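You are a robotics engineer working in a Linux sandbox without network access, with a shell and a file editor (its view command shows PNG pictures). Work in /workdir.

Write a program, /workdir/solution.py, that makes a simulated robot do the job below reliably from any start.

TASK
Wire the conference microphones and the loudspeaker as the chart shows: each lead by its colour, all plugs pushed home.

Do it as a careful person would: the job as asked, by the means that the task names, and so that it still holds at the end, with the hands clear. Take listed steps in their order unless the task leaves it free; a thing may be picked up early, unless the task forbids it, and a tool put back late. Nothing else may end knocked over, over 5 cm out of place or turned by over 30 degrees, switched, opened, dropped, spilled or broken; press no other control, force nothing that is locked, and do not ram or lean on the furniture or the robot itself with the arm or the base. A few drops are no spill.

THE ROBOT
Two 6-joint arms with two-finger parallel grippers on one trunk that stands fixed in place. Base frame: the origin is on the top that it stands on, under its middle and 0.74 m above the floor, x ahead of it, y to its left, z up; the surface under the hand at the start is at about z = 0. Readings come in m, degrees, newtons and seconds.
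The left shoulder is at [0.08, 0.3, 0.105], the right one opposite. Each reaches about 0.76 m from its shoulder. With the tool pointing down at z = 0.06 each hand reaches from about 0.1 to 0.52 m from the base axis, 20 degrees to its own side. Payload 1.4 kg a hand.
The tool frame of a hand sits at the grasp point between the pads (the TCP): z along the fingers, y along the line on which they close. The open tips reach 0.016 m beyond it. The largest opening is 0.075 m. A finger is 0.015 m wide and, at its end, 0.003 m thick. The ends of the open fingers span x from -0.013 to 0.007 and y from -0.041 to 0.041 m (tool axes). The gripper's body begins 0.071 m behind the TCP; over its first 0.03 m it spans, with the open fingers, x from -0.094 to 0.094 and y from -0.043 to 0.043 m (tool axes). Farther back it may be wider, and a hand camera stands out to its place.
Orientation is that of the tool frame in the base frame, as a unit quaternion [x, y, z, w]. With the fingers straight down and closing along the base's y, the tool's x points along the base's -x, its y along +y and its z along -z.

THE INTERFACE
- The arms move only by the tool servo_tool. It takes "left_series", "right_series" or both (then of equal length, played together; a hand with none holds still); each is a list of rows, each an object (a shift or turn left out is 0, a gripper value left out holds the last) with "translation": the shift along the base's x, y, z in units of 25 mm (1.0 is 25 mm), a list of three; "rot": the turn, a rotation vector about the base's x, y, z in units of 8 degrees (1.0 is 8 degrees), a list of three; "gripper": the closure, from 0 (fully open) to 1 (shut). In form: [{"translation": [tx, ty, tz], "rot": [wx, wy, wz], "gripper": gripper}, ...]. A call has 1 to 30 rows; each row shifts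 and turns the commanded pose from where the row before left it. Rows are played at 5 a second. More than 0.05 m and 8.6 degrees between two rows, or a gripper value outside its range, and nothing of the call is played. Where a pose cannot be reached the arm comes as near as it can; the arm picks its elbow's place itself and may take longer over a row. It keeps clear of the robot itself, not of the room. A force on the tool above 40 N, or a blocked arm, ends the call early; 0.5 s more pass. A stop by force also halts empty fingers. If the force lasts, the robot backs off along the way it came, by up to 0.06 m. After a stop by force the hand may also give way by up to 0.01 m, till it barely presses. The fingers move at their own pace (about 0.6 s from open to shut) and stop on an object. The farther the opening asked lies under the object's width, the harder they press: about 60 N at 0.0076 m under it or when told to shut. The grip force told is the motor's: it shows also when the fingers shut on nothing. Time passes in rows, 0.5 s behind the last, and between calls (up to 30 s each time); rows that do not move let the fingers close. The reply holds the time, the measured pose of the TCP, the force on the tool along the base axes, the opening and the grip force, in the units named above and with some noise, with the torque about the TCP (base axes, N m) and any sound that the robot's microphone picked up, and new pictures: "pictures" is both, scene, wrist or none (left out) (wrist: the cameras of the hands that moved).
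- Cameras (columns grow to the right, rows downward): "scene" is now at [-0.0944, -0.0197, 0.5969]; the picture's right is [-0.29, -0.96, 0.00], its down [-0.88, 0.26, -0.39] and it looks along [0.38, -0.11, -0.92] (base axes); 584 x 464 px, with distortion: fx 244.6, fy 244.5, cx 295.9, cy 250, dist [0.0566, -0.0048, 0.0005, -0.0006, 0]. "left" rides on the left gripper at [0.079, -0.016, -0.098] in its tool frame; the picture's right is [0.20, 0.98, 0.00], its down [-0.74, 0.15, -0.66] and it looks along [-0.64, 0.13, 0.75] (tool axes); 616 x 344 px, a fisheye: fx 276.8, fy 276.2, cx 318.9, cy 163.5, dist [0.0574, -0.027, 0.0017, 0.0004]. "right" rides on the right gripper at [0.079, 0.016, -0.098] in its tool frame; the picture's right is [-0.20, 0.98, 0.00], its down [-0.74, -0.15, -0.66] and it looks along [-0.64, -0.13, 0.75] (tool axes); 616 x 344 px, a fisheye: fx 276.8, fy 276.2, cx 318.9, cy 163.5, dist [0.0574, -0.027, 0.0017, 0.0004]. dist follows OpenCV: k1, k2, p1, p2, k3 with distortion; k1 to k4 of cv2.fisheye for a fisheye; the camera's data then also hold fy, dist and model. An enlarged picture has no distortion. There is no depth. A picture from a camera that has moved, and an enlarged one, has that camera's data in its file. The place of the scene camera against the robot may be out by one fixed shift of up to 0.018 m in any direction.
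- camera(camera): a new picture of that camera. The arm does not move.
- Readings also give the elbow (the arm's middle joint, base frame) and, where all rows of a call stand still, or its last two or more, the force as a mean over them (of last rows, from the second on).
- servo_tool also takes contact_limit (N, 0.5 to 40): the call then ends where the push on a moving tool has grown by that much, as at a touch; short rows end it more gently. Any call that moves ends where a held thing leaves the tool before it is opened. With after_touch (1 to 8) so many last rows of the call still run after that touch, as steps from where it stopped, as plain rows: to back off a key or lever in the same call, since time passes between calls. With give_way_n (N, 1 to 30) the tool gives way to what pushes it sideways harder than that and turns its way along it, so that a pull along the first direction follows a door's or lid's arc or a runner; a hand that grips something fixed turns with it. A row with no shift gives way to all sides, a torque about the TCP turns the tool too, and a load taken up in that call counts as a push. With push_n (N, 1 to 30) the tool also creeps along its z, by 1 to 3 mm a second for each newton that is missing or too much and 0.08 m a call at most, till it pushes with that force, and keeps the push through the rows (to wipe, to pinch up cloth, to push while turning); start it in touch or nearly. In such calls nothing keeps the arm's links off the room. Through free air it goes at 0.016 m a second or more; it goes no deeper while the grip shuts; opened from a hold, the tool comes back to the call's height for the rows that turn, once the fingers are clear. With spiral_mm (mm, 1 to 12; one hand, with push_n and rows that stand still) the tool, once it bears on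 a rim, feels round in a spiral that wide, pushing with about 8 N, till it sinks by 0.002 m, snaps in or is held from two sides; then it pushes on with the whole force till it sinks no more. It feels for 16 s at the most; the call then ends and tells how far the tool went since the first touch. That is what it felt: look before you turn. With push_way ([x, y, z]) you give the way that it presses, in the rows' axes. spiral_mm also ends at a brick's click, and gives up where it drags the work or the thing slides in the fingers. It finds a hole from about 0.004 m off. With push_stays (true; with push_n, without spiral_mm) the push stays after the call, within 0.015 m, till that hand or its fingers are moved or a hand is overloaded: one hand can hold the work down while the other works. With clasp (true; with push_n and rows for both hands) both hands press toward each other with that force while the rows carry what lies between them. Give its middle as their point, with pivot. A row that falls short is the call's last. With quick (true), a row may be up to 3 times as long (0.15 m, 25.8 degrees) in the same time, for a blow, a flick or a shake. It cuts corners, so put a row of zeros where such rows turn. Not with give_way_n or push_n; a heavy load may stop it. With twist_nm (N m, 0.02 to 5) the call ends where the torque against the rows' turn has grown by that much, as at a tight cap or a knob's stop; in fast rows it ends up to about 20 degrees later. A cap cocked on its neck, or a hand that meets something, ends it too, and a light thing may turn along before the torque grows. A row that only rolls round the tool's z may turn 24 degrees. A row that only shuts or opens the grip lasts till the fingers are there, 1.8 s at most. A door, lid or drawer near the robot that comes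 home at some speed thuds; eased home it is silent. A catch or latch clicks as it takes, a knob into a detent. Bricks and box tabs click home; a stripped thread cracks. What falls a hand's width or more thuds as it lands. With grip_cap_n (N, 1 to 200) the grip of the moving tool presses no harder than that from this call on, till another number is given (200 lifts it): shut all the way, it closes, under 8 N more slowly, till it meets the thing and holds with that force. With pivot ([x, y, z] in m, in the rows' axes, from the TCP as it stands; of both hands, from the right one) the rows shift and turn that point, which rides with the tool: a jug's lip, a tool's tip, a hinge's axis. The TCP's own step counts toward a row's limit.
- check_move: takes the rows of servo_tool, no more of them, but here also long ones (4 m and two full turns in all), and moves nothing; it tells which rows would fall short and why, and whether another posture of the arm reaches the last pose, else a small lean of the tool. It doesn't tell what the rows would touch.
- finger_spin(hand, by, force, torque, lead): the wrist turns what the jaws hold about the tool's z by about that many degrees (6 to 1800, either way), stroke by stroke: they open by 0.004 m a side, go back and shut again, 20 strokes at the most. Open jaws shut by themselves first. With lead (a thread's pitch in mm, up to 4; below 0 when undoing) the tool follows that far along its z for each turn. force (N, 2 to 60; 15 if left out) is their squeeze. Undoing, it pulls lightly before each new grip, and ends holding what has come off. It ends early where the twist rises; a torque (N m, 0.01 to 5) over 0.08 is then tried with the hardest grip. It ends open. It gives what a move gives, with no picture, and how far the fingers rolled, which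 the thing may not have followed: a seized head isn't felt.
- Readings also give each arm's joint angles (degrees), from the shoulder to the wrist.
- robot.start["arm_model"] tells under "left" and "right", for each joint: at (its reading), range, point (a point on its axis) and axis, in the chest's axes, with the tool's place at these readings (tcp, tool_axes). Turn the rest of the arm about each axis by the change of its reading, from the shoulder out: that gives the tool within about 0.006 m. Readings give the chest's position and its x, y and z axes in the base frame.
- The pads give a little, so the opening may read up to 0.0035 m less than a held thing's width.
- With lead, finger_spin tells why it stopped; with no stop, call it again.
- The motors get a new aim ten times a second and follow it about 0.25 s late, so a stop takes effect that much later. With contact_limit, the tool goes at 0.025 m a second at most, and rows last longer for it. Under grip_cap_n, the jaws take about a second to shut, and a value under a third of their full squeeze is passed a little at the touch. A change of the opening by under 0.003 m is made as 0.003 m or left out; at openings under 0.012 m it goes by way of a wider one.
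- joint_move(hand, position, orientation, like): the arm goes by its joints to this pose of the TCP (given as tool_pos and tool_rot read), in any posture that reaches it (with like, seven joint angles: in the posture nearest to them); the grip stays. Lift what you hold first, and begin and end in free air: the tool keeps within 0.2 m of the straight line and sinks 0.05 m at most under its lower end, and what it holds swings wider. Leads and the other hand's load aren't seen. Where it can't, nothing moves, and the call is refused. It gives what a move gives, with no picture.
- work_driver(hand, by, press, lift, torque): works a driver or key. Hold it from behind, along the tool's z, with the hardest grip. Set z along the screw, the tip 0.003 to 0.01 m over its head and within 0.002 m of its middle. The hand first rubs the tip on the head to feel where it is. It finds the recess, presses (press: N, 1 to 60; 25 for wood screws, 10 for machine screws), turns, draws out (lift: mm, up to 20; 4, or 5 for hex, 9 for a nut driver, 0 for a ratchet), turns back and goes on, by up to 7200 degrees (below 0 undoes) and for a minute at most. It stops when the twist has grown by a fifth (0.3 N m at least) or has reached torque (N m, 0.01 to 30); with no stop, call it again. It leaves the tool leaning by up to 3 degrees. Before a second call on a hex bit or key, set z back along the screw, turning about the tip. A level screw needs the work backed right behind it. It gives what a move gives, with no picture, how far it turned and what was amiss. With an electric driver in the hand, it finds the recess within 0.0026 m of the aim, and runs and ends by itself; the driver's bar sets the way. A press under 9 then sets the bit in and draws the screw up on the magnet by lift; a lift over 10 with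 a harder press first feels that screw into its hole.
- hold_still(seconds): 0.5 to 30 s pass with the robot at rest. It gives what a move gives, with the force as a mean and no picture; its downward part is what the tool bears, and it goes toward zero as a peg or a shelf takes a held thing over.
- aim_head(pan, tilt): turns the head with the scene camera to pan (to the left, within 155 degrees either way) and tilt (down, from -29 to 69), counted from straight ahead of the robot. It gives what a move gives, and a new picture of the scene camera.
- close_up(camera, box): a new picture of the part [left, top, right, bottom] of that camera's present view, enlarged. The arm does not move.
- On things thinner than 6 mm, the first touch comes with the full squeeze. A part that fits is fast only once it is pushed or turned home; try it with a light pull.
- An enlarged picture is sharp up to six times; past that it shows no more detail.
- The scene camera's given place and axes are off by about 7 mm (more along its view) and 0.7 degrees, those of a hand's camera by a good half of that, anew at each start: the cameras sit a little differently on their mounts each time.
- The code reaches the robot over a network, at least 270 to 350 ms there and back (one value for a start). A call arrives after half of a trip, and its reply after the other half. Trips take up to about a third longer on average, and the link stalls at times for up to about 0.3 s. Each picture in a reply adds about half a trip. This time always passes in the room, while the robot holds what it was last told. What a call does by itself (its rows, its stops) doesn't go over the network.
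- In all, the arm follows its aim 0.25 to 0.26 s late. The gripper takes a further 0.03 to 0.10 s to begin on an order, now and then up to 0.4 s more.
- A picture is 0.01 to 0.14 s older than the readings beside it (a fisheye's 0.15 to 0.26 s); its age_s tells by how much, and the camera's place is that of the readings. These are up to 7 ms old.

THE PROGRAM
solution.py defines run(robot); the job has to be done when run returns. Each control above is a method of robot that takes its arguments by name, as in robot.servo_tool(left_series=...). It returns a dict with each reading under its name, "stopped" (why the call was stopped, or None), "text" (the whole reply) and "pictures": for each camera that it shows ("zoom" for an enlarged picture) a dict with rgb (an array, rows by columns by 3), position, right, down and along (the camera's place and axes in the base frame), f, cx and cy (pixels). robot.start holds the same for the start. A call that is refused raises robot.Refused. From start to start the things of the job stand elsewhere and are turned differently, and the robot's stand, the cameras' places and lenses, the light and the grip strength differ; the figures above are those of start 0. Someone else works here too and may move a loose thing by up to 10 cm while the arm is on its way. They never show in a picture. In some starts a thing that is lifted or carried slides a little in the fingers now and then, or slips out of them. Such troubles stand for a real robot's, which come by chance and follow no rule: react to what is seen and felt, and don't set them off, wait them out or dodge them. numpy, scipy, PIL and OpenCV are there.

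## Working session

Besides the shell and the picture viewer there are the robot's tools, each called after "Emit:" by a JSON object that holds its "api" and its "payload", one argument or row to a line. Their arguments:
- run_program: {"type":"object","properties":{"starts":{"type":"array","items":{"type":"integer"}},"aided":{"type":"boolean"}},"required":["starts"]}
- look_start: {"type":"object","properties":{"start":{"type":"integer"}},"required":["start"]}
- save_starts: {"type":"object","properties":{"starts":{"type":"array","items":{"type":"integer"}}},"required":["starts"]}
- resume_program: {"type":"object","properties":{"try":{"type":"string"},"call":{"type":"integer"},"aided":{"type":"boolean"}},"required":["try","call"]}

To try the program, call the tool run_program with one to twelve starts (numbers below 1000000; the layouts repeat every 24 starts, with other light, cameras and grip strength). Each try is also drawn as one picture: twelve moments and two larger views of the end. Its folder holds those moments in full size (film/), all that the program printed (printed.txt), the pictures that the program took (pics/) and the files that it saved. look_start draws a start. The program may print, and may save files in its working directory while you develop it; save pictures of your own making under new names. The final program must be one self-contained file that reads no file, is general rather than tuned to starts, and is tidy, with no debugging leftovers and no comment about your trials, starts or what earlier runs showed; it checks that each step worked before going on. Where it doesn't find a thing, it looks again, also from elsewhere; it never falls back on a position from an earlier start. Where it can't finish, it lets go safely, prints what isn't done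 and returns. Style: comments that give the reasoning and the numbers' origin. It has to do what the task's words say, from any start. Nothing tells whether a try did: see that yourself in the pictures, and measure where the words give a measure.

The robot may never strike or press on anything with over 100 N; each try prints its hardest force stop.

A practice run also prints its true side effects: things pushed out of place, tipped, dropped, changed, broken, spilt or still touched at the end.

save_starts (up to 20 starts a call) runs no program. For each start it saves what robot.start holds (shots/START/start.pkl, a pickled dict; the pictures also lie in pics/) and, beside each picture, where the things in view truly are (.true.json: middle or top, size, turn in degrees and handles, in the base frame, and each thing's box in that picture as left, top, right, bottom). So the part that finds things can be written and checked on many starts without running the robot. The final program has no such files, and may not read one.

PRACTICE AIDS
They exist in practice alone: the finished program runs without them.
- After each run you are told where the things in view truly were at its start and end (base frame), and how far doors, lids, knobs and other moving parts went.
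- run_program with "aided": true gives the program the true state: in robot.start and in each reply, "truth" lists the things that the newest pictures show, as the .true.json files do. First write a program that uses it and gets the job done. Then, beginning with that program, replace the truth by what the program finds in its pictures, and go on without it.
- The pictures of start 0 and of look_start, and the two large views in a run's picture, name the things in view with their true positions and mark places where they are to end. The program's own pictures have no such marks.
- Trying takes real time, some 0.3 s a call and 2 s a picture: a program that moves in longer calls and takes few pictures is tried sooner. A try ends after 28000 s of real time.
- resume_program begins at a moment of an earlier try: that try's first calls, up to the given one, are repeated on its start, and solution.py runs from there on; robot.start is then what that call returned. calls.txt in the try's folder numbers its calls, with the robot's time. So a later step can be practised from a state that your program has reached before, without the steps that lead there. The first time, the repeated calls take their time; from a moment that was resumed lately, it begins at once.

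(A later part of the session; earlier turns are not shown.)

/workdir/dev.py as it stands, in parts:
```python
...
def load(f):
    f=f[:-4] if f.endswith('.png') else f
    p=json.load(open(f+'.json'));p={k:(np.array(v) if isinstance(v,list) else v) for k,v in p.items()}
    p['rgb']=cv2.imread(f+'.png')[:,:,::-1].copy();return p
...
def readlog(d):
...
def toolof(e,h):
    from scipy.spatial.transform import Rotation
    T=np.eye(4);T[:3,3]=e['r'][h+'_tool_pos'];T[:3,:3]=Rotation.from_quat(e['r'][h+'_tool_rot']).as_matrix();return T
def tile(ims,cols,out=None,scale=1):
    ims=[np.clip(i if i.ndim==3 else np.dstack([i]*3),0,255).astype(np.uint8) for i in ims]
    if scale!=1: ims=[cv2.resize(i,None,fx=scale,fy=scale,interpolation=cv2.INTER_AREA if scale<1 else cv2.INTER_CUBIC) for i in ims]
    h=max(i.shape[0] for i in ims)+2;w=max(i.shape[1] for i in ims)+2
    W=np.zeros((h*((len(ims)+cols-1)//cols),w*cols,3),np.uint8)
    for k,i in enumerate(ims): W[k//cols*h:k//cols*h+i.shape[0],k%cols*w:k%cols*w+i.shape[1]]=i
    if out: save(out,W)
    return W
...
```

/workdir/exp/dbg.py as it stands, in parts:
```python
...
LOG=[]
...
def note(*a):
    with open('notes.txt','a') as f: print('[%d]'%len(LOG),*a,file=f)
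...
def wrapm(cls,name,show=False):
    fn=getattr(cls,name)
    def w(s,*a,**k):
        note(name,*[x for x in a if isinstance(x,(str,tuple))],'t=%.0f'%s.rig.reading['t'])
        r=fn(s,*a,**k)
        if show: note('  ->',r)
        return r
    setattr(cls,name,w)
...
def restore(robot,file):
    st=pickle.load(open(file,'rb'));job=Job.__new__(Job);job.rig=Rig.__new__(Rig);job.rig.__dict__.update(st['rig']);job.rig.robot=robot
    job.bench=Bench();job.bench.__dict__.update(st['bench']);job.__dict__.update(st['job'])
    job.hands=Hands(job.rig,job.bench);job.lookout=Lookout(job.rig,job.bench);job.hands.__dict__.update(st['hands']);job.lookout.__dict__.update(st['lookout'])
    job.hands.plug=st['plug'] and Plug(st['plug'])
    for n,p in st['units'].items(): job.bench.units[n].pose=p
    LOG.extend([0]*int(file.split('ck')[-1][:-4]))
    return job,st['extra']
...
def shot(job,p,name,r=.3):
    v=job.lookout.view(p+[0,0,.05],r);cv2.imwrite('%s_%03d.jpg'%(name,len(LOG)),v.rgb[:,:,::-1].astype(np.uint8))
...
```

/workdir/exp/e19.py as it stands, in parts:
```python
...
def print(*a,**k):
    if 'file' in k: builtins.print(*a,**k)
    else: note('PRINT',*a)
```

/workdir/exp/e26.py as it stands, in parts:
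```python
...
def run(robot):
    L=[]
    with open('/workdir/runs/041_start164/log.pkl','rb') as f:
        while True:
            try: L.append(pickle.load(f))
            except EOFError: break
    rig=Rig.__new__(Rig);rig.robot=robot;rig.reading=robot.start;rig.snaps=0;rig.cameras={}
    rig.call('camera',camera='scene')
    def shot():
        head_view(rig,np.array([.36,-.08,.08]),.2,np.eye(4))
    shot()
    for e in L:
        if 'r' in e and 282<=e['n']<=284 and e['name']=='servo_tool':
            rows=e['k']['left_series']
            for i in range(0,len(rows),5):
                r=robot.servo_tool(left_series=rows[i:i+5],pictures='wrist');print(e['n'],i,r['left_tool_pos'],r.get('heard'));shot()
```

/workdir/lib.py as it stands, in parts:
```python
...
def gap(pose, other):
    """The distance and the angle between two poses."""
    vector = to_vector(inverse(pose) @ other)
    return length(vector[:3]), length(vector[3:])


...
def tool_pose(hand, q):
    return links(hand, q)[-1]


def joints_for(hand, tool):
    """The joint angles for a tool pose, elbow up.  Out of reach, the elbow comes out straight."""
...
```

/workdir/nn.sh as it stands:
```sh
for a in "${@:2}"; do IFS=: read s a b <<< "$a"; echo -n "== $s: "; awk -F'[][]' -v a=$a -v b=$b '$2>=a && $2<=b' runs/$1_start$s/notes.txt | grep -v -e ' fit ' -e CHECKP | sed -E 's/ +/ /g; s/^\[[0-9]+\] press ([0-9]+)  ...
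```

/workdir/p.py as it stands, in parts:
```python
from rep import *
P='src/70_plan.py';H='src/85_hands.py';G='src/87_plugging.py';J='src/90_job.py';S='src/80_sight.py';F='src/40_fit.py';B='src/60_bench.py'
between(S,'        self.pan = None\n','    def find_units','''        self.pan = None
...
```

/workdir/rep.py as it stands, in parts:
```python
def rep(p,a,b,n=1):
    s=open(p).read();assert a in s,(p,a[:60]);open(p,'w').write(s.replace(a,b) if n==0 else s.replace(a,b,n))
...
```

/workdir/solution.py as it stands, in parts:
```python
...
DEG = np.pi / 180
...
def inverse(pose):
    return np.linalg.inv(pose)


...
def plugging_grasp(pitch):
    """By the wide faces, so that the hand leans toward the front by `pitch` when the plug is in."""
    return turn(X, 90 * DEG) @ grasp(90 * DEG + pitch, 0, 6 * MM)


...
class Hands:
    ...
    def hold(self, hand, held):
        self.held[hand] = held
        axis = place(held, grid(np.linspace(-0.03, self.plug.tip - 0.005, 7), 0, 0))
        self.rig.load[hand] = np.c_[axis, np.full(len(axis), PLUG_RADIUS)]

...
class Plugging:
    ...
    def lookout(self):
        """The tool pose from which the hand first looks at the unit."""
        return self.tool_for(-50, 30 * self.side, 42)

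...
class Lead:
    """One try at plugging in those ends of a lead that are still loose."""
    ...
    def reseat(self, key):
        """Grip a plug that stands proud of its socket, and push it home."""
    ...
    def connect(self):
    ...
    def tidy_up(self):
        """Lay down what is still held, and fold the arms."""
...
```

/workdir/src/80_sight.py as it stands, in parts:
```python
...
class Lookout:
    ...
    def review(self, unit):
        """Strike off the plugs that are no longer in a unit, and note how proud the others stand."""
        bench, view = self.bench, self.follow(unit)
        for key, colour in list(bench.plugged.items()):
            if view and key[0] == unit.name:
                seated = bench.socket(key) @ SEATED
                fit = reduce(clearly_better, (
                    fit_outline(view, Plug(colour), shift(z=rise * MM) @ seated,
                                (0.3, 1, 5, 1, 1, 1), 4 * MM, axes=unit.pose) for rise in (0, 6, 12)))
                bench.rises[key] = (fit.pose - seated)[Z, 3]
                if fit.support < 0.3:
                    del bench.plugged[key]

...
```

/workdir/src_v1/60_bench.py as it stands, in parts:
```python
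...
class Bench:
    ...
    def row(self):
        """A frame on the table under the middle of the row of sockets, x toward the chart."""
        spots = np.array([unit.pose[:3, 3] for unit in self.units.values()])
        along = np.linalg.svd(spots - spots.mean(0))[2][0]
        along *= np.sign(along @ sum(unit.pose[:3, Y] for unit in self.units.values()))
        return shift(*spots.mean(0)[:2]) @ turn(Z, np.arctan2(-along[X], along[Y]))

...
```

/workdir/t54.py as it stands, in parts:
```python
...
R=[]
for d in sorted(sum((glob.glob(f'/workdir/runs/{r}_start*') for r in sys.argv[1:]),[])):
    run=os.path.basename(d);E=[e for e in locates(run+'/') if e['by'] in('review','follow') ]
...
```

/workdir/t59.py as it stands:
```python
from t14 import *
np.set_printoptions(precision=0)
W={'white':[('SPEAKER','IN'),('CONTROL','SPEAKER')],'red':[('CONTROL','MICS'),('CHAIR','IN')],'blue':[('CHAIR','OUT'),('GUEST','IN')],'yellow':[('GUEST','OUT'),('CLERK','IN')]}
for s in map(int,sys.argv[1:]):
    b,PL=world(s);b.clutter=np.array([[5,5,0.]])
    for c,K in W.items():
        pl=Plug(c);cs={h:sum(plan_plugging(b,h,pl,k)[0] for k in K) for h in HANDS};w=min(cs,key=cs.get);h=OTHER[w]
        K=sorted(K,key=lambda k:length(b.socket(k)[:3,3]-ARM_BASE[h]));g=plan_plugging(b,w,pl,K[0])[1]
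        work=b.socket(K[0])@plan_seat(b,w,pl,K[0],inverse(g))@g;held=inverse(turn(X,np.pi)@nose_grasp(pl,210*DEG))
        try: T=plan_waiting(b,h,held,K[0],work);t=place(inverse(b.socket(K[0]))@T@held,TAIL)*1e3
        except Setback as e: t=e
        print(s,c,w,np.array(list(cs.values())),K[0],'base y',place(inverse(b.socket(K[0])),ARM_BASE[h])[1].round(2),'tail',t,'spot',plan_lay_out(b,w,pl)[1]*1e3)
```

```bash
cd /workdir && python3 - <<'EOF'
from rep import *
rep('src/80_sight.py',"                if fit.support < 0.3:\n","                if fit.support < 0.45:  # an empty socket gives up to 0.4, a plug over 0.6\n")
rep('exp/dbg.py',"JOB=[]\n","""JOB=[]
_rs=Lead.reseat
def _rss(s,key):
    note('RESEAT',key,'%.1f'%(s.bench.rises[key]*1e3),'t=%.0f'%s.rig.reading['t'])
    try: _rs(s,key)
    except Setback as e:
        note('SETBACK reseat',str(e)[:110]);raise
Lead.reseat=_rss
wrapm(Lead,'fetch_knotted_end')
""")
EOF
cat exp/e19.py exp/lim.py; sed -n 166,172p runs/041_start145/calls.txt; cat > exp/e27.py <<'EOF'
def run(robot):
    job,_=restore(robot,'/workdir/runs/041_start145/ck127.pkl');job.home_rises={}
    with open('/workdir/runs/041_start145/log.pkl','rb') as f:
        while True:
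            e=pickle.load(f)
            if 'told' in e and e['n']==169: break
    LOG[:]=[0]*169
    job.rig.reading=e['r'];job.rig.told=e['told']
    lead=Lead(job,'blue');held=inverse(plugging_grasp(39*DEG));held[:3,3]=[-.0002,0,.0097];job.hands.hold('right',held)
    lead.fetch=lambda:'right'
    try: lead.connect()
    except Setback as s: print(s)
    lead.tidy_up()
    for u in job.bench.units.values(): job.lookout.review(u)
    note(job.bench.rises);shot(job,job.bench.row[:3,3],'end',.36)
    lead=Lead(job,'red')
    try: lead.reseat(('CHAIR','IN'))
    except Setback as s: print(s)
    lead.tidy_up()
EOF
./build.sh exp/dbg.py exp/e27.py; python3 -c "
import solution as s,numpy as np
print(s.inverse(s.plugging_grasp(39*s.DEG))*100)"; python3 t59.py 1 20 2>&1 | tail -12 | cut -c1-200
```

```text
import builtins
def print(*a,**k):
    if 'file' in k: builtins.print(*a,**k)
    else: note('PRINT',*a)
LIMIT[0]=1500
166 361.5 s servo_tool
167 362.9 s servo_tool
168 365.6 s servo_tool
169 371.1 s servo_tool
170 371.6 s close_up
171 377.1 s servo_tool
172 383.9 s servo_tool
[[ 62.9  77.7  -0.   -0. ]
 [  0.    0.  100.    0. ]
 [ 77.7 -62.9   0.    1. ]
 [  0.    0.    0.  100. ]]
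1 white left [ 5. inf] ('CONTROL', 'SPEAKER') base y -0.49 tail [-84. -49.  27.] spot [249. 179.   8.]
1 red left [6. 6.] ('CHAIR', 'IN') base y -0.29 tail [-85. -55.  21.] spot [245. 183.   8.]
1 blue right [inf  8.] ('CHAIR', 'OUT') base y 0.38 tail [-80.  70.  24.] spot [ 240. -167.    8.]
1 yellow right [inf  8.] ('GUEST', 'OUT') base y 0.53 tail [-80.  79.  31.] spot [246.  32.   8.]
20 white left [ 9. inf] ('CONTROL', 'SPEAKER') base y -0.76 tail [-78. -65.  31.] spot [231. 145.   8.]
20 red left [ 6. inf] ('CHAIR', 'IN') base y -0.56 tail [-78. -84.  40.] spot [228. 144.   8.]
20 blue left [ 8. inf] ('GUEST', 'IN') base y -0.41 tail [-79. -79.  32.] spot [229. 144.   8.]
20 yellow left [ 8. inf] ('CLERK', 'IN') base y -0.27 tail [-80. -84.  32.] spot [229. 145.   8.]
```

Emit:
{"api": "resume_program", "payload": {
  "try": "041_start145",
  "call": 169
}}

```text
start 145: the program ran to its end; ended at 786 s after 152 calls; force stops 0; side effects: none; picture: runs/043_start145/film.png
truly, at the start (base frame, m): white lead middle [0.189, 0.273, 0.003]; white plug middle [0.281, 0.306, 0.008], turned -92.0 degrees; white plug middle [0.278, 0.234, 0.008], turned -92.0 degrees; red lead middle [0.219, 0.085, 0.006]; red plug middle [0.307, 0.132, 0.008], turned -84.0 degrees; red plug middle [0.309, 0.061, 0.008], turned -82.0 degrees; blue lead middle [0.237, -0.045, 0.005]; blue plug middle [0.332, -0.021, 0.008], turned -95.0 degrees; blue plug middle [0.322, -0.091, 0.008], turned -97.0 degrees; yellow lead middle [0.256, -0.285, 0.003]; yellow plug middle [0.308, -0.204, 0.008], turned -55.0 degrees; yellow plug middle [0.349, -0.263, 0.008], turned -55.0 degrees; loudspeaker middle [0.472, 0.301, 0.076], turned -88.0 degrees; clerk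 microphone middle [0.459, -0.357, 0.115], turned -89.0 degrees; control unit middle [0.463, 0.13, 0.021], turned -90.0 degrees; guest microphone middle [0.463, -0.2, 0.115], turned -90.0 degrees
truly, at the end (base frame, m): white lead middle [0.189, 0.273, 0.003]; white plug middle [0.281, 0.306, 0.008], turned -92.0 degrees; white plug middle [0.278, 0.234, 0.008], turned -91.0 degrees; red lead middle [0.483, 0.025, 0.1]; red plug middle [0.434, 0.074, 0.055], turned -180.0 degrees; red plug middle [0.462, 0.004, 0.056], turned 178.0 degrees; blue lead middle [0.446, -0.126, 0.086]; blue plug middle [0.434, -0.166, 0.055], turned 179.0 degrees; blue plug middle [0.458, -0.064, 0.055], turned 177.0 degrees; yellow lead middle [0.256, -0.285, 0.003]; yellow plug middle [0.308, -0.204, 0.008], turned -55.0 degrees; yellow plug middle [0.349, -0.263, 0.008], turned -55.0 degrees; loudspeaker middle [0.472, 0.301, 0.076], turned -88.0 degrees; control unit middle [0.463, 0.13, 0.021], turned -90.0 degrees; guest microphone middle [0.463, -0.2, 0.115], turned -90.0 degrees; clerk microphone middle [0.459, -0.357, 0.115], turned -89.0 degrees
the right camera does not show CHAIR
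```

```bash
cd /workdir && ./nn.sh 043 145:0:900
```

```text
== 145: [169] CONNECT blue t=371 [170] lay_out right t=371 [178] loose [312 -398 22](-70,52,-36) [178] SETBACK far the blue cable is caught on a finger [180] lay_out right t=406 [189] loose [287 -172 8](72,29,-12) [189] SETBACK far the blue cable is caught on a finger [191] lay_out right t=446 [200] loose [277 -185 11](101,-13,32) [200] fetch_knotted_end right t=486 [202] loose [272 -194 11](97,3,34) [202] pick left nose cost 1.9 lean -144 t=492 [213] take left body 14.4 [3.3 0.4 11.8] lean -180 [215] SETBACK far the blue lead has a knot [216] let_go left t=530 [220] lay_out right t=541 [228] loose [242 -135 7](119,0,2) [228] pick left nose cost 1.3 lean -150 t=575 [235] take left nose 10.5 [-23.6 -0.9 26.8] lean -150 [236] travel_together 20 rows [237] run t=600 [238] tip [-58.6 -30.3 44.3] axis [-4.7 1.4] [241] tip [4.3 -4.2 7.7] axis [-1.8 -0.6] [243] tip [6.4 -2. 3.9] axis [-1.8 -0.2] [245] tip [8.4 2. 8.1] axis [-1.1 0.3] [247] tip [5.7 -0.3 5. ] axis [-1.7 -0.2] [249] tip [5.1 -1.6 0.1] axis [-2.8 -0.4] [253] EXTRA None {'heard': 'snap'} p20:55.5 [254] HOME ('CHAIR', 'OUT') t=635 [254] let_go right t=635 [257] pass_to right body t=645 [271] take right body 14.0 [-1.3 2.1 9.2] lean 129 [271] let_go left t=676 [274] run t=685 [276] tip [-54.7 -26.2 45.3] axis [1.2 2.9] [279] tip [3.6 -2.6 6.4] axis [4.1 -0.3] [281] tip [6.4 -0.9 5.7] axis [4.5 0.1] [283] tip [5.9 0. 0.1] axis [8.7 0.4] [285] tip [-1.4 0.2 -4.1] axis [-1.2 0.2] [287] EXTRA None {'heard': 'snap'} p20:57.5 [288] HOME ('GUEST', 'IN') t=723 [288] let_go right t=723 [296] {('CONTROL', 'MICS'): np.float64(-0.000240678506729707 [297] CONNECT red t=732 [297] RESEAT ('CHAIR', 'IN') -0.7 t=732 [306] take right body 14.0 [2. -0. 9.3] lean 127 [307] tip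 [0. 0.3 -12.9] axis [-0.6 0.6] p28:53.9 p28:53.6 p28:53.5 p28:53.3 p28:53.3 p28:53.3 p28:53.5 p28:64.8 [318] let_go right t=773 [320] SETBACK reseat the right camera does not show CHAIR 
```

```bash
cd /workdir && python3 -c "
from dev import *
for e in readlog('runs/043_start145'):
    if 'r' in e and e['n']>=305 and e['name']=='servo_tool': r=e['r'];print(e['n'],np.array(r['right_tool_pos'])*1e3,r['right_force'],r['stopped'],r.get('heard'))
"; grep -E '^\[(296|318)' runs/043_start145/notes.txt | cut -c1-330; python3 -c "
from dev import *
a=cv2.imread('runs/043_start145/end_297.jpg')[:,:,::-1];h,w=a.shape[:2]
b=cv2.imread(glob.glob('runs/043_start145/fit_318*')[0])[:,:,::-1]
tile([cv2.resize(a[int(h*.25):int(h*.65),int(w*.3):int(w*.8)],(470,300)),b],2,'v/a.png')"
```

```text
306 [435.3 -19.   64.9] [-2.8, -3.2, -1.0] None None
308 [433.6 -18.   63.9] [3.5, 3.3, 10.1] None None
309 [428.6 -20.2  53.9] [-2.5, -3.5, 26.3] None None
310 [426.9 -21.1  53.6] [4.2, 1.5, 28.8] None None
311 [426.  -21.   53.5] [4.9, 2.4, 27.8] None None
312 [429.4 -22.4  53.3] [-6.1, -3.4, 28.1] None None
313 [430.2 -22.9  53.3] [-6.7, -3.2, 28.5] None None
314 [430.7 -22.7  53.3] [-4.9, -3.4, 27.3] None None
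315 [431.2 -22.4  53.5] [-6.1, -4.1, 27.7] None None
316 [434.2 -18.2  64.8] [3.0, 3.7, 3.9] None None
317 [458.1  -5.2  69.4] [-11.9, -9.5, -12.0] None None
319 [508.1  31.2 133.8] [-1.6, -0.7, -2.8] None None
320 [468.8  62.7 307.9] [2.3, 3.1, 1.8] None None
321 [ 351.7 -248.3  421.1] [-1.3, 1.6, -3.8] None None
[296] {('CONTROL', 'MICS'): np.float64(-0.00024067850672970792), ('CHAIR', 'IN'): np.float64(-0.0006851479779101041), ('CHAIR', 'OUT'): np.float64(-0.0007684239285590741), ('GUEST', 'IN'): np.float64(-0.0003473401403550416)}
[318]   fit 0.77 [-0.1  0.9 -0.2 -0.   0.  -0.3]
[318]   fit 0.34 [-5.6 15.3 -6.   1.8  1.7 -3.1]
[318] let_go right t=773
```

```bash
cd /workdir && python3 -c "
from dev import *
for e in readlog('runs/043_start145'):
    if 'r' in e and e['n'] in(315,316,317) and e['name']=='servo_tool': r=e['r'];print(e['n'],[l for l in r['text'].split('\n') if not l.startswith(('left_','chest','head','right_wrist','right_elbow'))],e['told']['right']*57.3)
"
```

```text
315 ['t: 769.2', 'right_tool_pos: [0.4312, -0.0224, 0.0535]', 'right_tool_rot: [-0.017, 0.961, -0.025, 0.275]', 'right_force: [-6.1, -4.1, 27.7]', 'right_opening: 0.014', 'right_finger_force: 46.3', 'right_joint angles: [41.7, 30.2, 0.0, 84.5, 41.9, 112.4, 35.0]', "right joints allow a turn about the tool's z of: [80.0, -160.0]"] [ 41.   39.6  90.7  52.1 -15.  -36.6]
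316 ['t: 771.4', 'right_tool_pos: [0.4342, -0.0182, 0.0648]', 'right_tool_rot: [-0.02, 0.949, -0.009, 0.316]', 'right_force: [3.0, 3.7, 3.9]', 'right_opening: 0.014', 'right_finger_force: 46.0', 'right_joint angles: [42.6, 26.6, 0.0, 89.1, 35.6, 114.2, 33.9]', "right joints allow a turn about the tool's z of: [80.0, -150.0]"] [ 42.5  35.6  96.   47.7 -18.  -36.5]
317 ['t: 773.0', 'right_tool_pos: [0.4581, -0.0052, 0.0694]', 'right_tool_rot: [-0.039, 0.934, 0.001, 0.356]', 'right_force: [-11.9, -9.5, -12.0]', 'right_opening: 0.014', 'right_finger_force: 46.1', 'right_joint angles: [42.5, 28.4, 0.0, 87.6, 29.6, 115.3, 29.7]', "right joints allow a turn about the tool's z of: [90.0, -140.0]"] [ 42.6  26.6  89.1  35.6 -24.1 -33.9]
```

View /workdir/v/a.png

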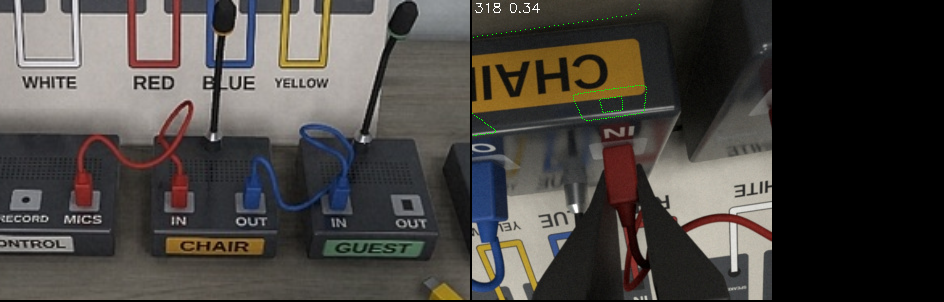

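```bash
cd /workdir && cat > t67.py <<'EOF'
import sys,re
from dev import *
from lib import *
for d in sorted(sum((glob.glob(f'runs/{r}_start*') for r in sys.argv[1:]),[])):
    if not os.path.exists(d+'/notes.txt') or not os.path.exists(d+'/log.pkl'): continue
    ns=[int(l[1:l.index(']')]) for l in open(d+'/notes.txt') if ' press ' in l]
    L={e['n']:e for e in readlog(d) if 'r' in e}
    for n in ns:
        e=L[n]
        if n-1 not in L or 'told' not in e: continue
        h='left' if 'left_series' in e['k'] else 'right';r=e['r'];dt=r['t']-L[n-1]['r']['t'];F=r[h+'_force']
        T=toolof(e,h);q=joints_for(h,T);g=gap(T,tool_pose(h,e['told'][h]));qp=joints_for(h,toolof(L[n-1],h))
        if '043' in d or (not r['stopped'] and F[2]<9): print(d[5:],n,'dt %.1f'%dt,F,'gap %.0f mm %.0f deg'%(g[0]*1e3,g[1]/DEG),(e['told'][h]-q)/DEG,(e['told'][h]-qp)/DEG,r.get('heard'))
EOF
python3 t67.py '03[1-7]' '04[013]' | tail -30
```

```text
035_start3 149 dt 1.4 [3.0, 0.5, 8.7] gap 74 mm 15 deg [ 0.   3.1  3.1  8.6  1.1 -0. ] [0.1 3.1 3.2 8.8 1.2 0. ] None
035_start3 154 dt 1.8 [-1.4, -0.6, 1.5] gap 5 mm 1 deg [-0.2  0.3 -0.1  0.9 -0.1  0.1] [0. 0. 0. 0. 0. 0.] None
035_start5 110 dt 1.5 [0.4, 0.0, 5.3] gap 47 mm 9 deg [-0.1  2.7  1.6  4.4 -1.8 -0. ] [-0.   2.7  1.9  4.2 -2.1  0. ] None
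035_start5 111 dt 1.4 [0.2, -0.9, 7.3] gap 60 mm 11 deg [-0.   3.3  2.4  5.2 -2.6 -0. ] [-0.   3.4  2.4  5.3 -2.6 -0. ] None
035_start5 112 dt 1.5 [2.4, -2.5, 8.8] gap 71 mm 13 deg [-0.1  3.9  3.   6.2 -3.1  0.1] [-0.   4.   2.9  6.3 -3.1 -0. ] None
035_start5 117 dt 1.9 [-0.5, 1.5, -0.6] gap 7 mm 1 deg [-0.1  0.3  0.2  0.6 -0.6 -0.1] [0. 0. 0. 0. 0. 0.] None
035_start5 144 dt 1.5 [0.2, 0.2, 4.4] gap 41 mm 8 deg [-0.   2.4  1.6  4.1 -1.2 -0. ] [-0.   2.4  1.9  3.9 -1.4 -0. ] None
035_start5 145 dt 1.5 [1.4, -0.9, 6.9] gap 52 mm 10 deg [-0.   3.   2.2  5.  -1.7 -0.1] [-0.   3.   2.4  4.9 -1.7 -0. ] None
035_start5 146 dt 1.5 [2.6, -1.7, 8.3] gap 60 mm 12 deg [ 0.   3.2  3.   5.6 -1.9 -0. ] [-0.   3.6  2.8  5.9 -2.  -0. ] None
035_start5 152 dt 1.8 [-1.4, 0.6, 0.7] gap 7 mm 1 deg [-0.1  0.3  0.3  0.6 -0.6 -0.1] [0. 0. 0. 0. 0. 0.] None
035_start7 205 dt 1.6 [0.9, 0.4, 7.6] gap 42 mm 9 deg [ 0.1  2.2  1.9  4.4 -0.7 -0. ] [ 0.   2.1  2.   4.5 -0.7  0. ] None
035_start7 206 dt 1.5 [1.7, -0.7, 8.1] gap 52 mm 11 deg [ 0.   2.6  2.5  5.5 -0.9 -0. ] [ 0.   2.7  2.5  5.6 -0.9 -0. ] None
035_start7 215 dt 1.9 [1.7, -1.5, 1.6] gap 8 mm 2 deg [-0.   0.3  0.4  0.9 -0.2 -0. ] [0. 0. 0. 0. 0. 0.] None
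035_start7 242 dt 1.6 [-3.2, -0.8, 8.2] gap 55 mm 11 deg [ 0.1  2.1  2.3  6.6 -0.  -0. ] [ 0.1  2.   2.2  6.8 -0.  -0. ] None
035_start7 243 dt 1.6 [-1.6, -0.5, 7.8] gap 68 mm 14 deg [ 0.1  2.6  2.6  8.4 -0.1 -0.2] [ 0.1  2.5  2.8  8.5 -0.  -0. ] None
035_start7 256 dt 1.9 [-7.2, 1.7, 2.6] gap 12 mm 2 deg [0.1 0.8 0.7 0.5 0.  0.1] [0. 0. 0. 0. 0. 0.] None
035_start7 267 dt 1.4 [-0.6, -0.1, 7.3] gap 57 mm 11 deg [ 0.1  2.1  2.1  7.1 -0.1 -0. ] [ 0.1  2.   2.2  7.1 -0.  -0. ] None
035_start7 268 dt 1.5 [-0.5, -0.5, 8.2] gap 70 mm 14 deg [ 0.1  2.4  2.9  8.5 -0.  -0. ] [ 0.1  2.5  2.8  8.9 -0.  -0. ] None
035_start7 269 dt 1.5 [0.8, -0.1, 7.6] gap 83 mm 17 deg [ 0.2  3.   3.2 10.4 -0.1 -0.1] [ 0.1  3.   3.3 10.6 -0.1 -0. ] None
035_start7 275 dt 1.9 [0.3, 0.9, -0.5] gap 5 mm 1 deg [ 0.1  0.1  0.1  0.8 -0.2  0. ] [0. 0. 0. 0. 0. 0.] None
043_start145 253 dt 1.7 [1.8, 2.8, 16.1] gap 116 mm 24 deg [-0.4  4.3  4.8 13.5  5.6  0.7] [-0.8  4.5  6.7 11.7  6.8  1. ] snap
043_start145 287 dt 1.7 [-2.1, -0.7, 15.8] gap 96 mm 21 deg [-0.5  5.5  3.3 11.7  2.7 -1.1] [-0.8  7.   2.7 12.8  3.  -1.4] snap
043_start145 309 dt 1.6 [-2.5, -3.5, 26.3] gap 133 mm 26 deg [ 0.4  8.9  5.9 10.8  5.3  0.2] [ 0.6 10.3  5.4 12.4  5.6  0.7] None
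043_start145 310 dt 1.7 [4.2, 1.5, 28.8] gap 145 mm 27 deg [ 0.8  7.6  7.7 12.1  5.7 -1.7] [ 1.3  4.  14.7  4.6  4.4 -1.9] None
043_start145 311 dt 1.7 [4.9, 2.4, 27.8] gap 150 mm 28 deg [ 0.8  7.6  7.8 12.9  6.2 -1.5] [ 1.4  6.5 10.2 10.1  4.8 -1.5] None
043_start145 312 dt 1.6 [-6.1, -3.4, 28.1] gap 135 mm 25 deg [-0.9  9.2  6.   9.5  6.6 -1.5] [-1.5 11.3  2.1 13.7  6.9 -1.7] None
043_start145 313 dt 1.7 [-6.7, -3.2, 28.5] gap 138 mm 26 deg [-0.8  9.3  6.3  9.8  6.2  0.3] [-1.7 10.5  3.6 12.9  8.5  0.7] None
043_start145 314 dt 1.7 [-4.9, -3.4, 27.3] gap 139 mm 27 deg [-0.7  9.5  6.  10.8  7.  -1.7] [-1.1 10.6  4.  13.1  8.1 -1.9] None
043_start145 315 dt 1.6 [-6.1, -4.1, 27.7] gap 136 mm 27 deg [-0.8  9.5  6.1 10.4  7.4 -1.6] [-1.1 11.   3.3 13.4  8.2 -1.9] None
043_start145 316 dt 2.2 [3.0, 3.7, 3.9] gap 147 mm 28 deg [-0.   9.   7.  12.1  6.1 -2.6] [ 0.8  5.5 11.4  6.   4.4 -1.5] None
```

```bash
cd /workdir && wc -l src/*.py && cat src/20_rig.py
```

```text
   130 src/00_head.py
   148 src/10_arm.py
   178 src/20_rig.py
   100 src/30_view.py
   331 src/40_fit.py
   139 src/50_units.py
    56 src/55_chart.py
   128 src/60_bench.py
   431 src/70_plan.py
   132 src/80_sight.py
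   307 src/85_hands.py
   165 src/87_plugging.py
   249 src/90_job.py
  2494 total
# ------------------------------------------------------------------------------------------------
# Driving the arms
# ------------------------------------------------------------------------------------------------

FULL_OPENING = 0.075
ROW_SHIFT, ROW_TURN = 0.025, 8 * DEG  # the units of servo_tool's rows
LONGEST_ROW = (0.048, 8.4 * DEG)
# Measured on the arms: a sliding joint trails its command by this much, through friction ...
JOINT_LAG = np.array([0.45, 1.35, 1.05, 1.05, 1.25, 0.75]) * DEG
# ... and a blocked one presses with this many N m for each radian that the command lies ahead.
JOINT_STIFFNESS = np.array([80, 80, 80, 10, 10, 10])


class Rig:
    """The robot with its latest readings, and the joint angles that each arm was last told."""

    def __init__(self, robot):
        self.robot = robot
        self.reading = robot.start
        self.cameras = dict(robot.start["pictures"])
        self.told = {hand: self.joints(hand) for hand in HANDS}
        self.snaps = 0  # how many have been heard
        self.lag = dict.fromkeys(HANDS, JOINT_LAG)
        self.load = {hand: NO_LOAD for hand in HANDS}  # balls in the tool frame
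        self.mount = {hand: inverse(self.tool(hand)) @ View(self.cameras[hand]).pose
                      for hand in HANDS}  # the hand cameras' poses in their tool frames

    def call(self, control, **arguments):
        try:
            reply = getattr(self.robot, control)(**arguments)
        except self.robot.Refused as refusal:
            raise Setback(f"{control} was refused: {refusal}") from refusal
        if "left_tool_pos" in reply:
            self.reading = reply
        self.cameras.update(reply["pictures"])
        self.snaps += any(sound in str(reply.get("heard")) for sound in ("snap", "click"))
        return reply

    def tool(self, hand):
        pose = shift(*self.reading[hand + "_tool_pos"])
        pose[:3, :3] = Rotation.from_quat(self.reading[hand + "_tool_rot"]).as_matrix()
        return pose

    def joints(self, hand):
        """Worked out from the tool's pose, which is read more finely than the angles are."""
        return joints_for(hand, self.tool(hand))

    def opening(self, hand):
        return self.reading[hand + "_opening"]

    def grips(self, hand):
        """Whether the jaws squeeze something other than each other."""
        return self.reading[hand + "_finger_force"] > 15 and self.opening(hand) > 2 * MM

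    def touches(self, hand):
        """In free air, the joints' friction shows as up to some 8 N."""
        return length(self.reading[hand + "_force"]) > 10

    def balls(self, hand, q=None):
        """An arm's bulk with what it holds, as it stands or at other joint angles."""
        q = self.joints(hand) if q is None else q
        return arm_balls(hand, q, self.opening(hand), self.load[hand])

    def finger_solids(self, hand, tool=None):
        tool = self.tool(hand) if tool is None else tool
        return [place(tool, finger) for finger in fingers(FINGER_CORNERS, self.opening(hand))]

    def rows(self, hand, commands):
        """servo_tool's rows for joint angles: one for each, or more where it would be too long."""
        poses = [tool_pose(hand, self.told[hand])]
        for q in np.clip(commands, JOINT_LOW, JOINT_HIGH):
            for count in itertools.count(2):
                steps = tool_pose(hand, np.linspace(self.told[hand], q, count))
                if np.all(np.array([gap(a, b) for a, b in zip(steps, steps[1:])]) < LONGEST_ROW):
                    break
            poses += list(steps[1:])
            self.told[hand] = q
        return [{"translation": ((b - a)[:3, 3] / ROW_SHIFT).tolist(),
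                 "rot": (to_vector(b @ inverse(a))[3:] / ROW_TURN).tolist()}
                for a, b in zip(poses, poses[1:])]

    def play(self, commands, opening=None):
        """Send joint angles (by hand).  An arm that is cut short is then aimed at where it stands."""
        series = {hand + "_series": self.rows(hand, each) for hand, each in commands.items()}
        count = max(map(len, series.values()))
        for rows in series.values():
            rows += [{"translation": [0, 0, 0]}] * (count - len(rows))
            if opening is not None:
                rows[0]["gripper"] = 1 - opening / FULL_OPENING
        for first in range(0, count, 30):
            reply = self.call("servo_tool", **{name: rows[first:first + 30]
                                               for name, rows in series.items()})
            trouble = reply["stopped"] or " ".join(name for name in reply if "out of reach" in name)
            if trouble:
                self.told.update((hand, self.joints(hand)) for hand in commands)
                raise Setback(trouble)

    def ways(self, hand, path):
        """Which way (-1, 0, 1) each joint turns in each step of a path."""
        steps = np.diff(np.vstack([self.joints(hand), path]), axis=0)
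        return np.where(np.abs(steps) > 0.01 * DEG, np.sign(steps), 0)

    def follow(self, paths, opening=None):
        """Move through free air along paths of joint angles (by hand), a row for each step.

        Each joint's command leads by its lag.  At the end the lead is taken back: the joint stays
        where friction holds it, without creeping on.  What is then still missing corrects the lag,
        and the record of what the arm was told, which drifts as the rows add up.
        """
        ways = {hand: self.ways(hand, path) for hand, path in paths.items()}
        leading = {hand: paths[hand] + ways[hand] * self.lag[hand] for hand in paths}
        self.play({hand: [*q, q[-1], q[-1], paths[hand][-1]] for hand, q in leading.items()}, opening)
        for hand, path in paths.items():
            missing = (path[-1] - self.joints(hand)) * (not self.touches(hand))
            self.told[hand] = self.told[hand] - 0.4 * np.clip(missing, -2 * DEG, 2 * DEG)
            lag = self.lag[hand] + 0.4 * ways[hand][-1] * np.clip(missing, -0.3 * DEG, 0.3 * DEG)
            self.lag[hand] = np.clip(lag, 0.4 * JOINT_LAG, 1.6 * JOINT_LAG)

    def visit(self, hand, stops, pace=0.03, opening=None):
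        """Go from one set of joint angles to the next, without regard to the room."""
        legs = zip([self.joints(hand), *stops], stops)
        self.follow({hand: np.vstack([joint_line(*leg, pace) for leg in legs])}, opening)

    def glide(self, hand, goal, pace=0.012, opening=None):
        """Take the tool straight to a pose, by `pace` metres a row at most."""
        start = self.tool(hand)
        vector = to_vector(inverse(start) @ tool_pose(hand, nearest_joints(hand, goal)))
        count = int(max(length(vector[:3]) / pace, length(vector[3:]) / (5 * DEG))) + 1
        tools = np.array([start @ from_vector(vector * (k + 1) / count) for k in range(count)])
        self.follow({hand: np.clip(joints_for(hand, tools), JOINT_LOW, JOINT_HIGH)}, opening)

    def grip(self, hand, opening):
        """Open or shut the fingers; gives the opening that they come to."""
        self.play({hand: [self.told[hand]] * 2}, opening)
        return self.opening(hand)

    def stroke(self, hand, tools, point, forces):
        """Move through tool poses, a row for each, while a point on the tool presses with forces."""
        path = joints_for(hand, tools)
        commands = path + self.ways(hand, path) * self.lag[hand]
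        commands += [force_lead(hand, q, point, force) for q, force in zip(path, forces)]
        self.play({hand: [*commands, commands[-1], commands[-1]]})

    def press(self, hand, point, force, like):
        """Press down with a point on the tool, and turn about it till the tool stands `like` a pose.

        The robot takes an arm for blocked once a joint is 14 degrees behind its command, as the
        wrist of a leaning hand soon is.  Pushing a little along the lean takes load off the wrist.
        """
        q, tool = self.joints(hand), self.tool(hand)
        goal = joints_for(hand, shift(*place(tool, point) - place(like, point)) @ like)
        along = np.outer(np.linspace(0, 0.7, 36), tool[:3, Z] * [1, 1, 0])
        options = (goal + self.ways(hand, goal) * self.lag[hand]
                   + force_lead(hand, goal, point, force * (along - UP)))
        strain = np.abs(options - (q + goal) / 2).max(1)
        command = options[np.maximum(strain, 12.5 * DEG).argmin()]
        self.play({hand: [*np.linspace(self.told[hand], command, 4)[1:], command]})

    def relax(self, hand):
        self.play({hand: np.linspace(self.told[hand], self.joints(hand), 3)[1:]})


def force_lead(hand, q, point, force):
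    """How far the joints' commands must lie ahead for a point (tool frame) to exert a force."""
    return force @ jacobian(hand, q, place(tool_pose(hand, q), point))[:3] / JOINT_STIFFNESS


def tool_distance(q, other):
    """How far apart the tool is in two postures of one arm; the two arms are alike."""
    return length((tool_pose("left", q) - tool_pose("left", other))[..., :3, 3])


def joint_line(start, goal, pace, pace_angle=7 * DEG):
    """Even steps from some joint angles (of one arm or of both) to others, without the first."""
    probe = np.linspace(start, goal, 9)
    distance = tool_distance(probe[1:], probe[:-1]).sum(0).max()
    count = int(max(distance / pace, np.abs(goal - start).max() / pace_angle)) + 1
    return np.linspace(start, goal, count + 1)[1:]
```

```bash
cd /workdir && cat src/87_plugging.py
```

```text
# ------------------------------------------------------------------------------------------------
# Plugging in
# ------------------------------------------------------------------------------------------------

# The tip comes down a little behind the hole, leaning so that its front corner is lowest, and is
# then drawn toward the robot till it drops in.  (Pushed the other way, the leaning hand would wedge
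# it against the plate.)  The nose's chamfer takes care of some 2.5 mm to either side.
TOUCH_DOWN = 6.5
# For each try: from how far aside the tip comes (mm), how far aside it feels (mm) and how far the
# plug leans (degrees).  The camera shows a plug's lean in the fingers only to within 6 degrees.
SWEEPS = ((45, 0, 9), (30, 0, 5), (-30, 1.5, 13), (0, -1.5, 9))


class Plugging:
    """One plug's way into a socket.  Places are those of its tip in the socket's frame, in mm."""

    def __init__(self, hands, hand, key):
        self.hands, self.rig, self.plug = hands, hands.rig, hands.plug
        self.hand, self.key = hand, key
        self.unit = replace(hands.bench.units[key[0]])  # as this hand sees it, with its arm's errors
        self.seat = plan_seat(hands.bench, hand, self.plug, key, hands.held[hand])
        self.home = (PLUG_FACE - self.plug.tip) / MM
        far_end = ARM_BASE[OTHER[hand]] if hands.anchor is None else hands.anchor
        self.side = -np.sign(place(inverse(hands.bench.socket(key)), far_end)[Y])  # free of cable
        self.snaps = self.rig.snaps  # those that had been heard before

    def tool_for(self, x, y, z, tilt=0):
        return (self.unit.socket(self.key[1]) @ shift(x * MM, y * MM, z * MM) @ turn(Y, tilt * DEG)
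                @ shift(z=-self.home * MM) @ self.seat @ inverse(self.hands.held[self.hand]))

    def point(self):
        return place(self.hands.held[self.hand], [self.plug.tip, 0, 0])

    def tip(self):
        frame = inverse(self.unit.socket(self.key[1])) @ self.rig.tool(self.hand)
        return place(frame, self.point()) / MM

    def tilt(self):
        pose = inverse(self.unit.pose) @ self.rig.tool(self.hand) @ self.hands.held[self.hand]
        return -np.arcsin(pose[X, X]) / DEG

    def look(self, first=False):
        """Where the tip is, from one picture that shows both the plug and the unit."""
        rig, hand, unit = self.rig, self.hand, self.unit
        view = hand_view(rig, hand, 0.45, 0.15)
        self.hands.check_hold(hand, view)
        pose = rig.tool(hand) @ self.hands.held[hand]
        covers = [*rig.finger_solids(hand), place(pose, self.plug.body), place(pose, self.plug.nose)]
        guesses = (guesses_round(view, unit.pose, range(-36, 37, 12), (0, -5, 5)) if first
                   else guesses_round(view, unit.pose, (0, -7, 7)))
        doubt = (20, 20, 20, 4, 4, 4)
        rough = locate(view, unit, guesses, doubt, 0.04 if first else 0.015, covers).pose
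        covers += self.hands.bench.plug_bodies(replace(unit, pose=rough))
        fit = fit_outline(view, unit, rough, doubt, 4 * MM, covers)
        if fit.support < 0.45:
            raise Setback(f"the {hand} camera does not show {unit.name}")
        unit.pose = fit.pose
        return self.tip()

    def stroke(self, *stops):
        """Move through stops: (row, x, y, z, tilt, newtons toward the back, newtons upward)."""
        rows, *columns = np.array(stops).T
        x, y, z, tilt, *forces = (np.interp(np.arange(rows[-1]) + 1, rows, each) for each in columns)
        with suppress(Setback):  # the next look shows how far it got
            self.rig.stroke(self.hand, self.tool_for(x, y, z, tilt), self.point(),
                            np.transpose(forces) @ self.unit.pose[:3, [X, Z]].T)

    def press(self, force, tilt):
        with suppress(Setback):  # a blocked arm merely stops pressing
            self.rig.press(self.hand, self.point(), force, self.tool_for(0, 0, 0, tilt))

    def aim(self, aside, tilt):
        """Hover over the socket.  Coming from `aside` wipes a cable that lies there off it."""
        with suppress(Setback):
            self.rig.glide(self.hand, self.tool_for(-4, aside, 15), 0.008)
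        self.rig.glide(self.hand, self.tool_for(TOUCH_DOWN, 0, 10, tilt), 0.008)
        for _ in range(5):
            if np.all(np.abs(self.look() - (TOUCH_DOWN, 0, 6)) < (2.5, 1.5, 6)):
                break
            self.rig.glide(self.hand, self.tool_for(TOUCH_DOWN, 0, 5, tilt), 0.008)

    def feel(self, y, tilt):
        """Feel for the hole along a line."""
        x, _, z = self.tip()
        self.stroke((0, x, y, z, tilt, 0, 0), (4, TOUCH_DOWN, y, -1, tilt, 0, 0),
                    (7, TOUCH_DOWN, y, -2, tilt, 0.5, -3))
        x, aside, z = self.look()
        # Metal on the plate has a friction of nearly 1, so the pull is stronger than the push.
        for pull, push in ((3.5, 3), (5, 1.5)):
            if not self.is_in() and x > -1:
                self.stroke((0, x, aside, -1, tilt, 0, -push), (6, 0, y, -2, tilt, 2 - pull, -push),
                            (16, -7, y, -3, tilt, -pull, -push), (24, -3, y, -5, -tilt / 5, -1, -5))
                x, aside, z = self.look()

    def is_in(self):
        x, y, z = self.tip()
        return z < -2 and np.hypot(x, y) < 10

    def push_home(self, forces=(20, 25, 32)):
        """Straighten the plug, and rock it while pushing: it jams when it is 3 degrees off.

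        Push fits take up to 24 N, and the joints' friction swallows up to 8.
        """
        x, y, z = self.tip()
        self.stroke((0, x, y, z, self.tilt(), 0, -5), (8, x, y, min(z, self.home + 4), 0, 0, -8))
        for force, tilt in itertools.product(forces, (0, -2, -4, -2, 0, 2, 4, 2)):
            if self.rig.snaps == self.snaps:
                self.press(force, tilt)

    def is_home(self):
        """A plug that has not been heard to snap is pulled: it comes out again unless it is home."""
        self.rig.relax(self.hand)
        if self.rig.snaps > self.snaps:
            return True
        self.withdraw()
        return self.is_deep()

    def is_deep(self):
        return self.look()[Z] < self.home + 2

    def withdraw(self):
        """Pull straight out, more gently than would lift the unit."""
        x, y, z = self.tip()
        self.stroke((0, x, y, z, self.tilt(), 0, 2), (10, x, y, max(z, 0), 0, 0, 2),
                    (14, x, y, 12, 0, 0, 0))
        self.rig.relax(self.hand)

    def lookout(self):
        """The tool pose from which the hand first looks at the unit."""
        return self.tool_for(-50, 30 * self.side, 42)

    def insert(self):
        for aside, y, lean in SWEEPS:
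            # A hand that leans by more than 53 degrees has its camera level with the unit's top.
            spare = 53 - np.arccos(self.hands.held[self.hand][Z, X]) / DEG
            tilt = 0 if self.plug.is_round else -min(lean, spare)
            if not self.is_in():
                self.aim(aside * self.side, tilt / 2)
                with suppress(Setback):
                    self.feel(y, tilt)
            if self.is_in():
                self.push_home()
            if self.is_home():
                return
        raise Setback(f"the {self.plug.colour} plug does not snap into {' '.join(self.key)}")

    def run(self):
        """Put the plug in, push it home and let go of it."""
        self.hands.move(self.hand, self.lookout())
        self.look(first=True)
        try:
            self.insert()
        except Setback:
            if not self.is_in():  # else it is pushed again later: carrying it off would drag the unit
                raise
        self.hands.bench.plugged[self.key] = self.plug.colour
        self.hands.let_go(self.hand, RETREAT)

    def push_again(self):
        """Push home a plug that has been gripped in its socket."""
        self.look(first=True)
        self.push_home([28])
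        self.rig.relax(self.hand)
        if not self.is_deep():
            raise Setback(f"the {self.plug.colour} plug does not go home in {' '.join(self.key)}")
```

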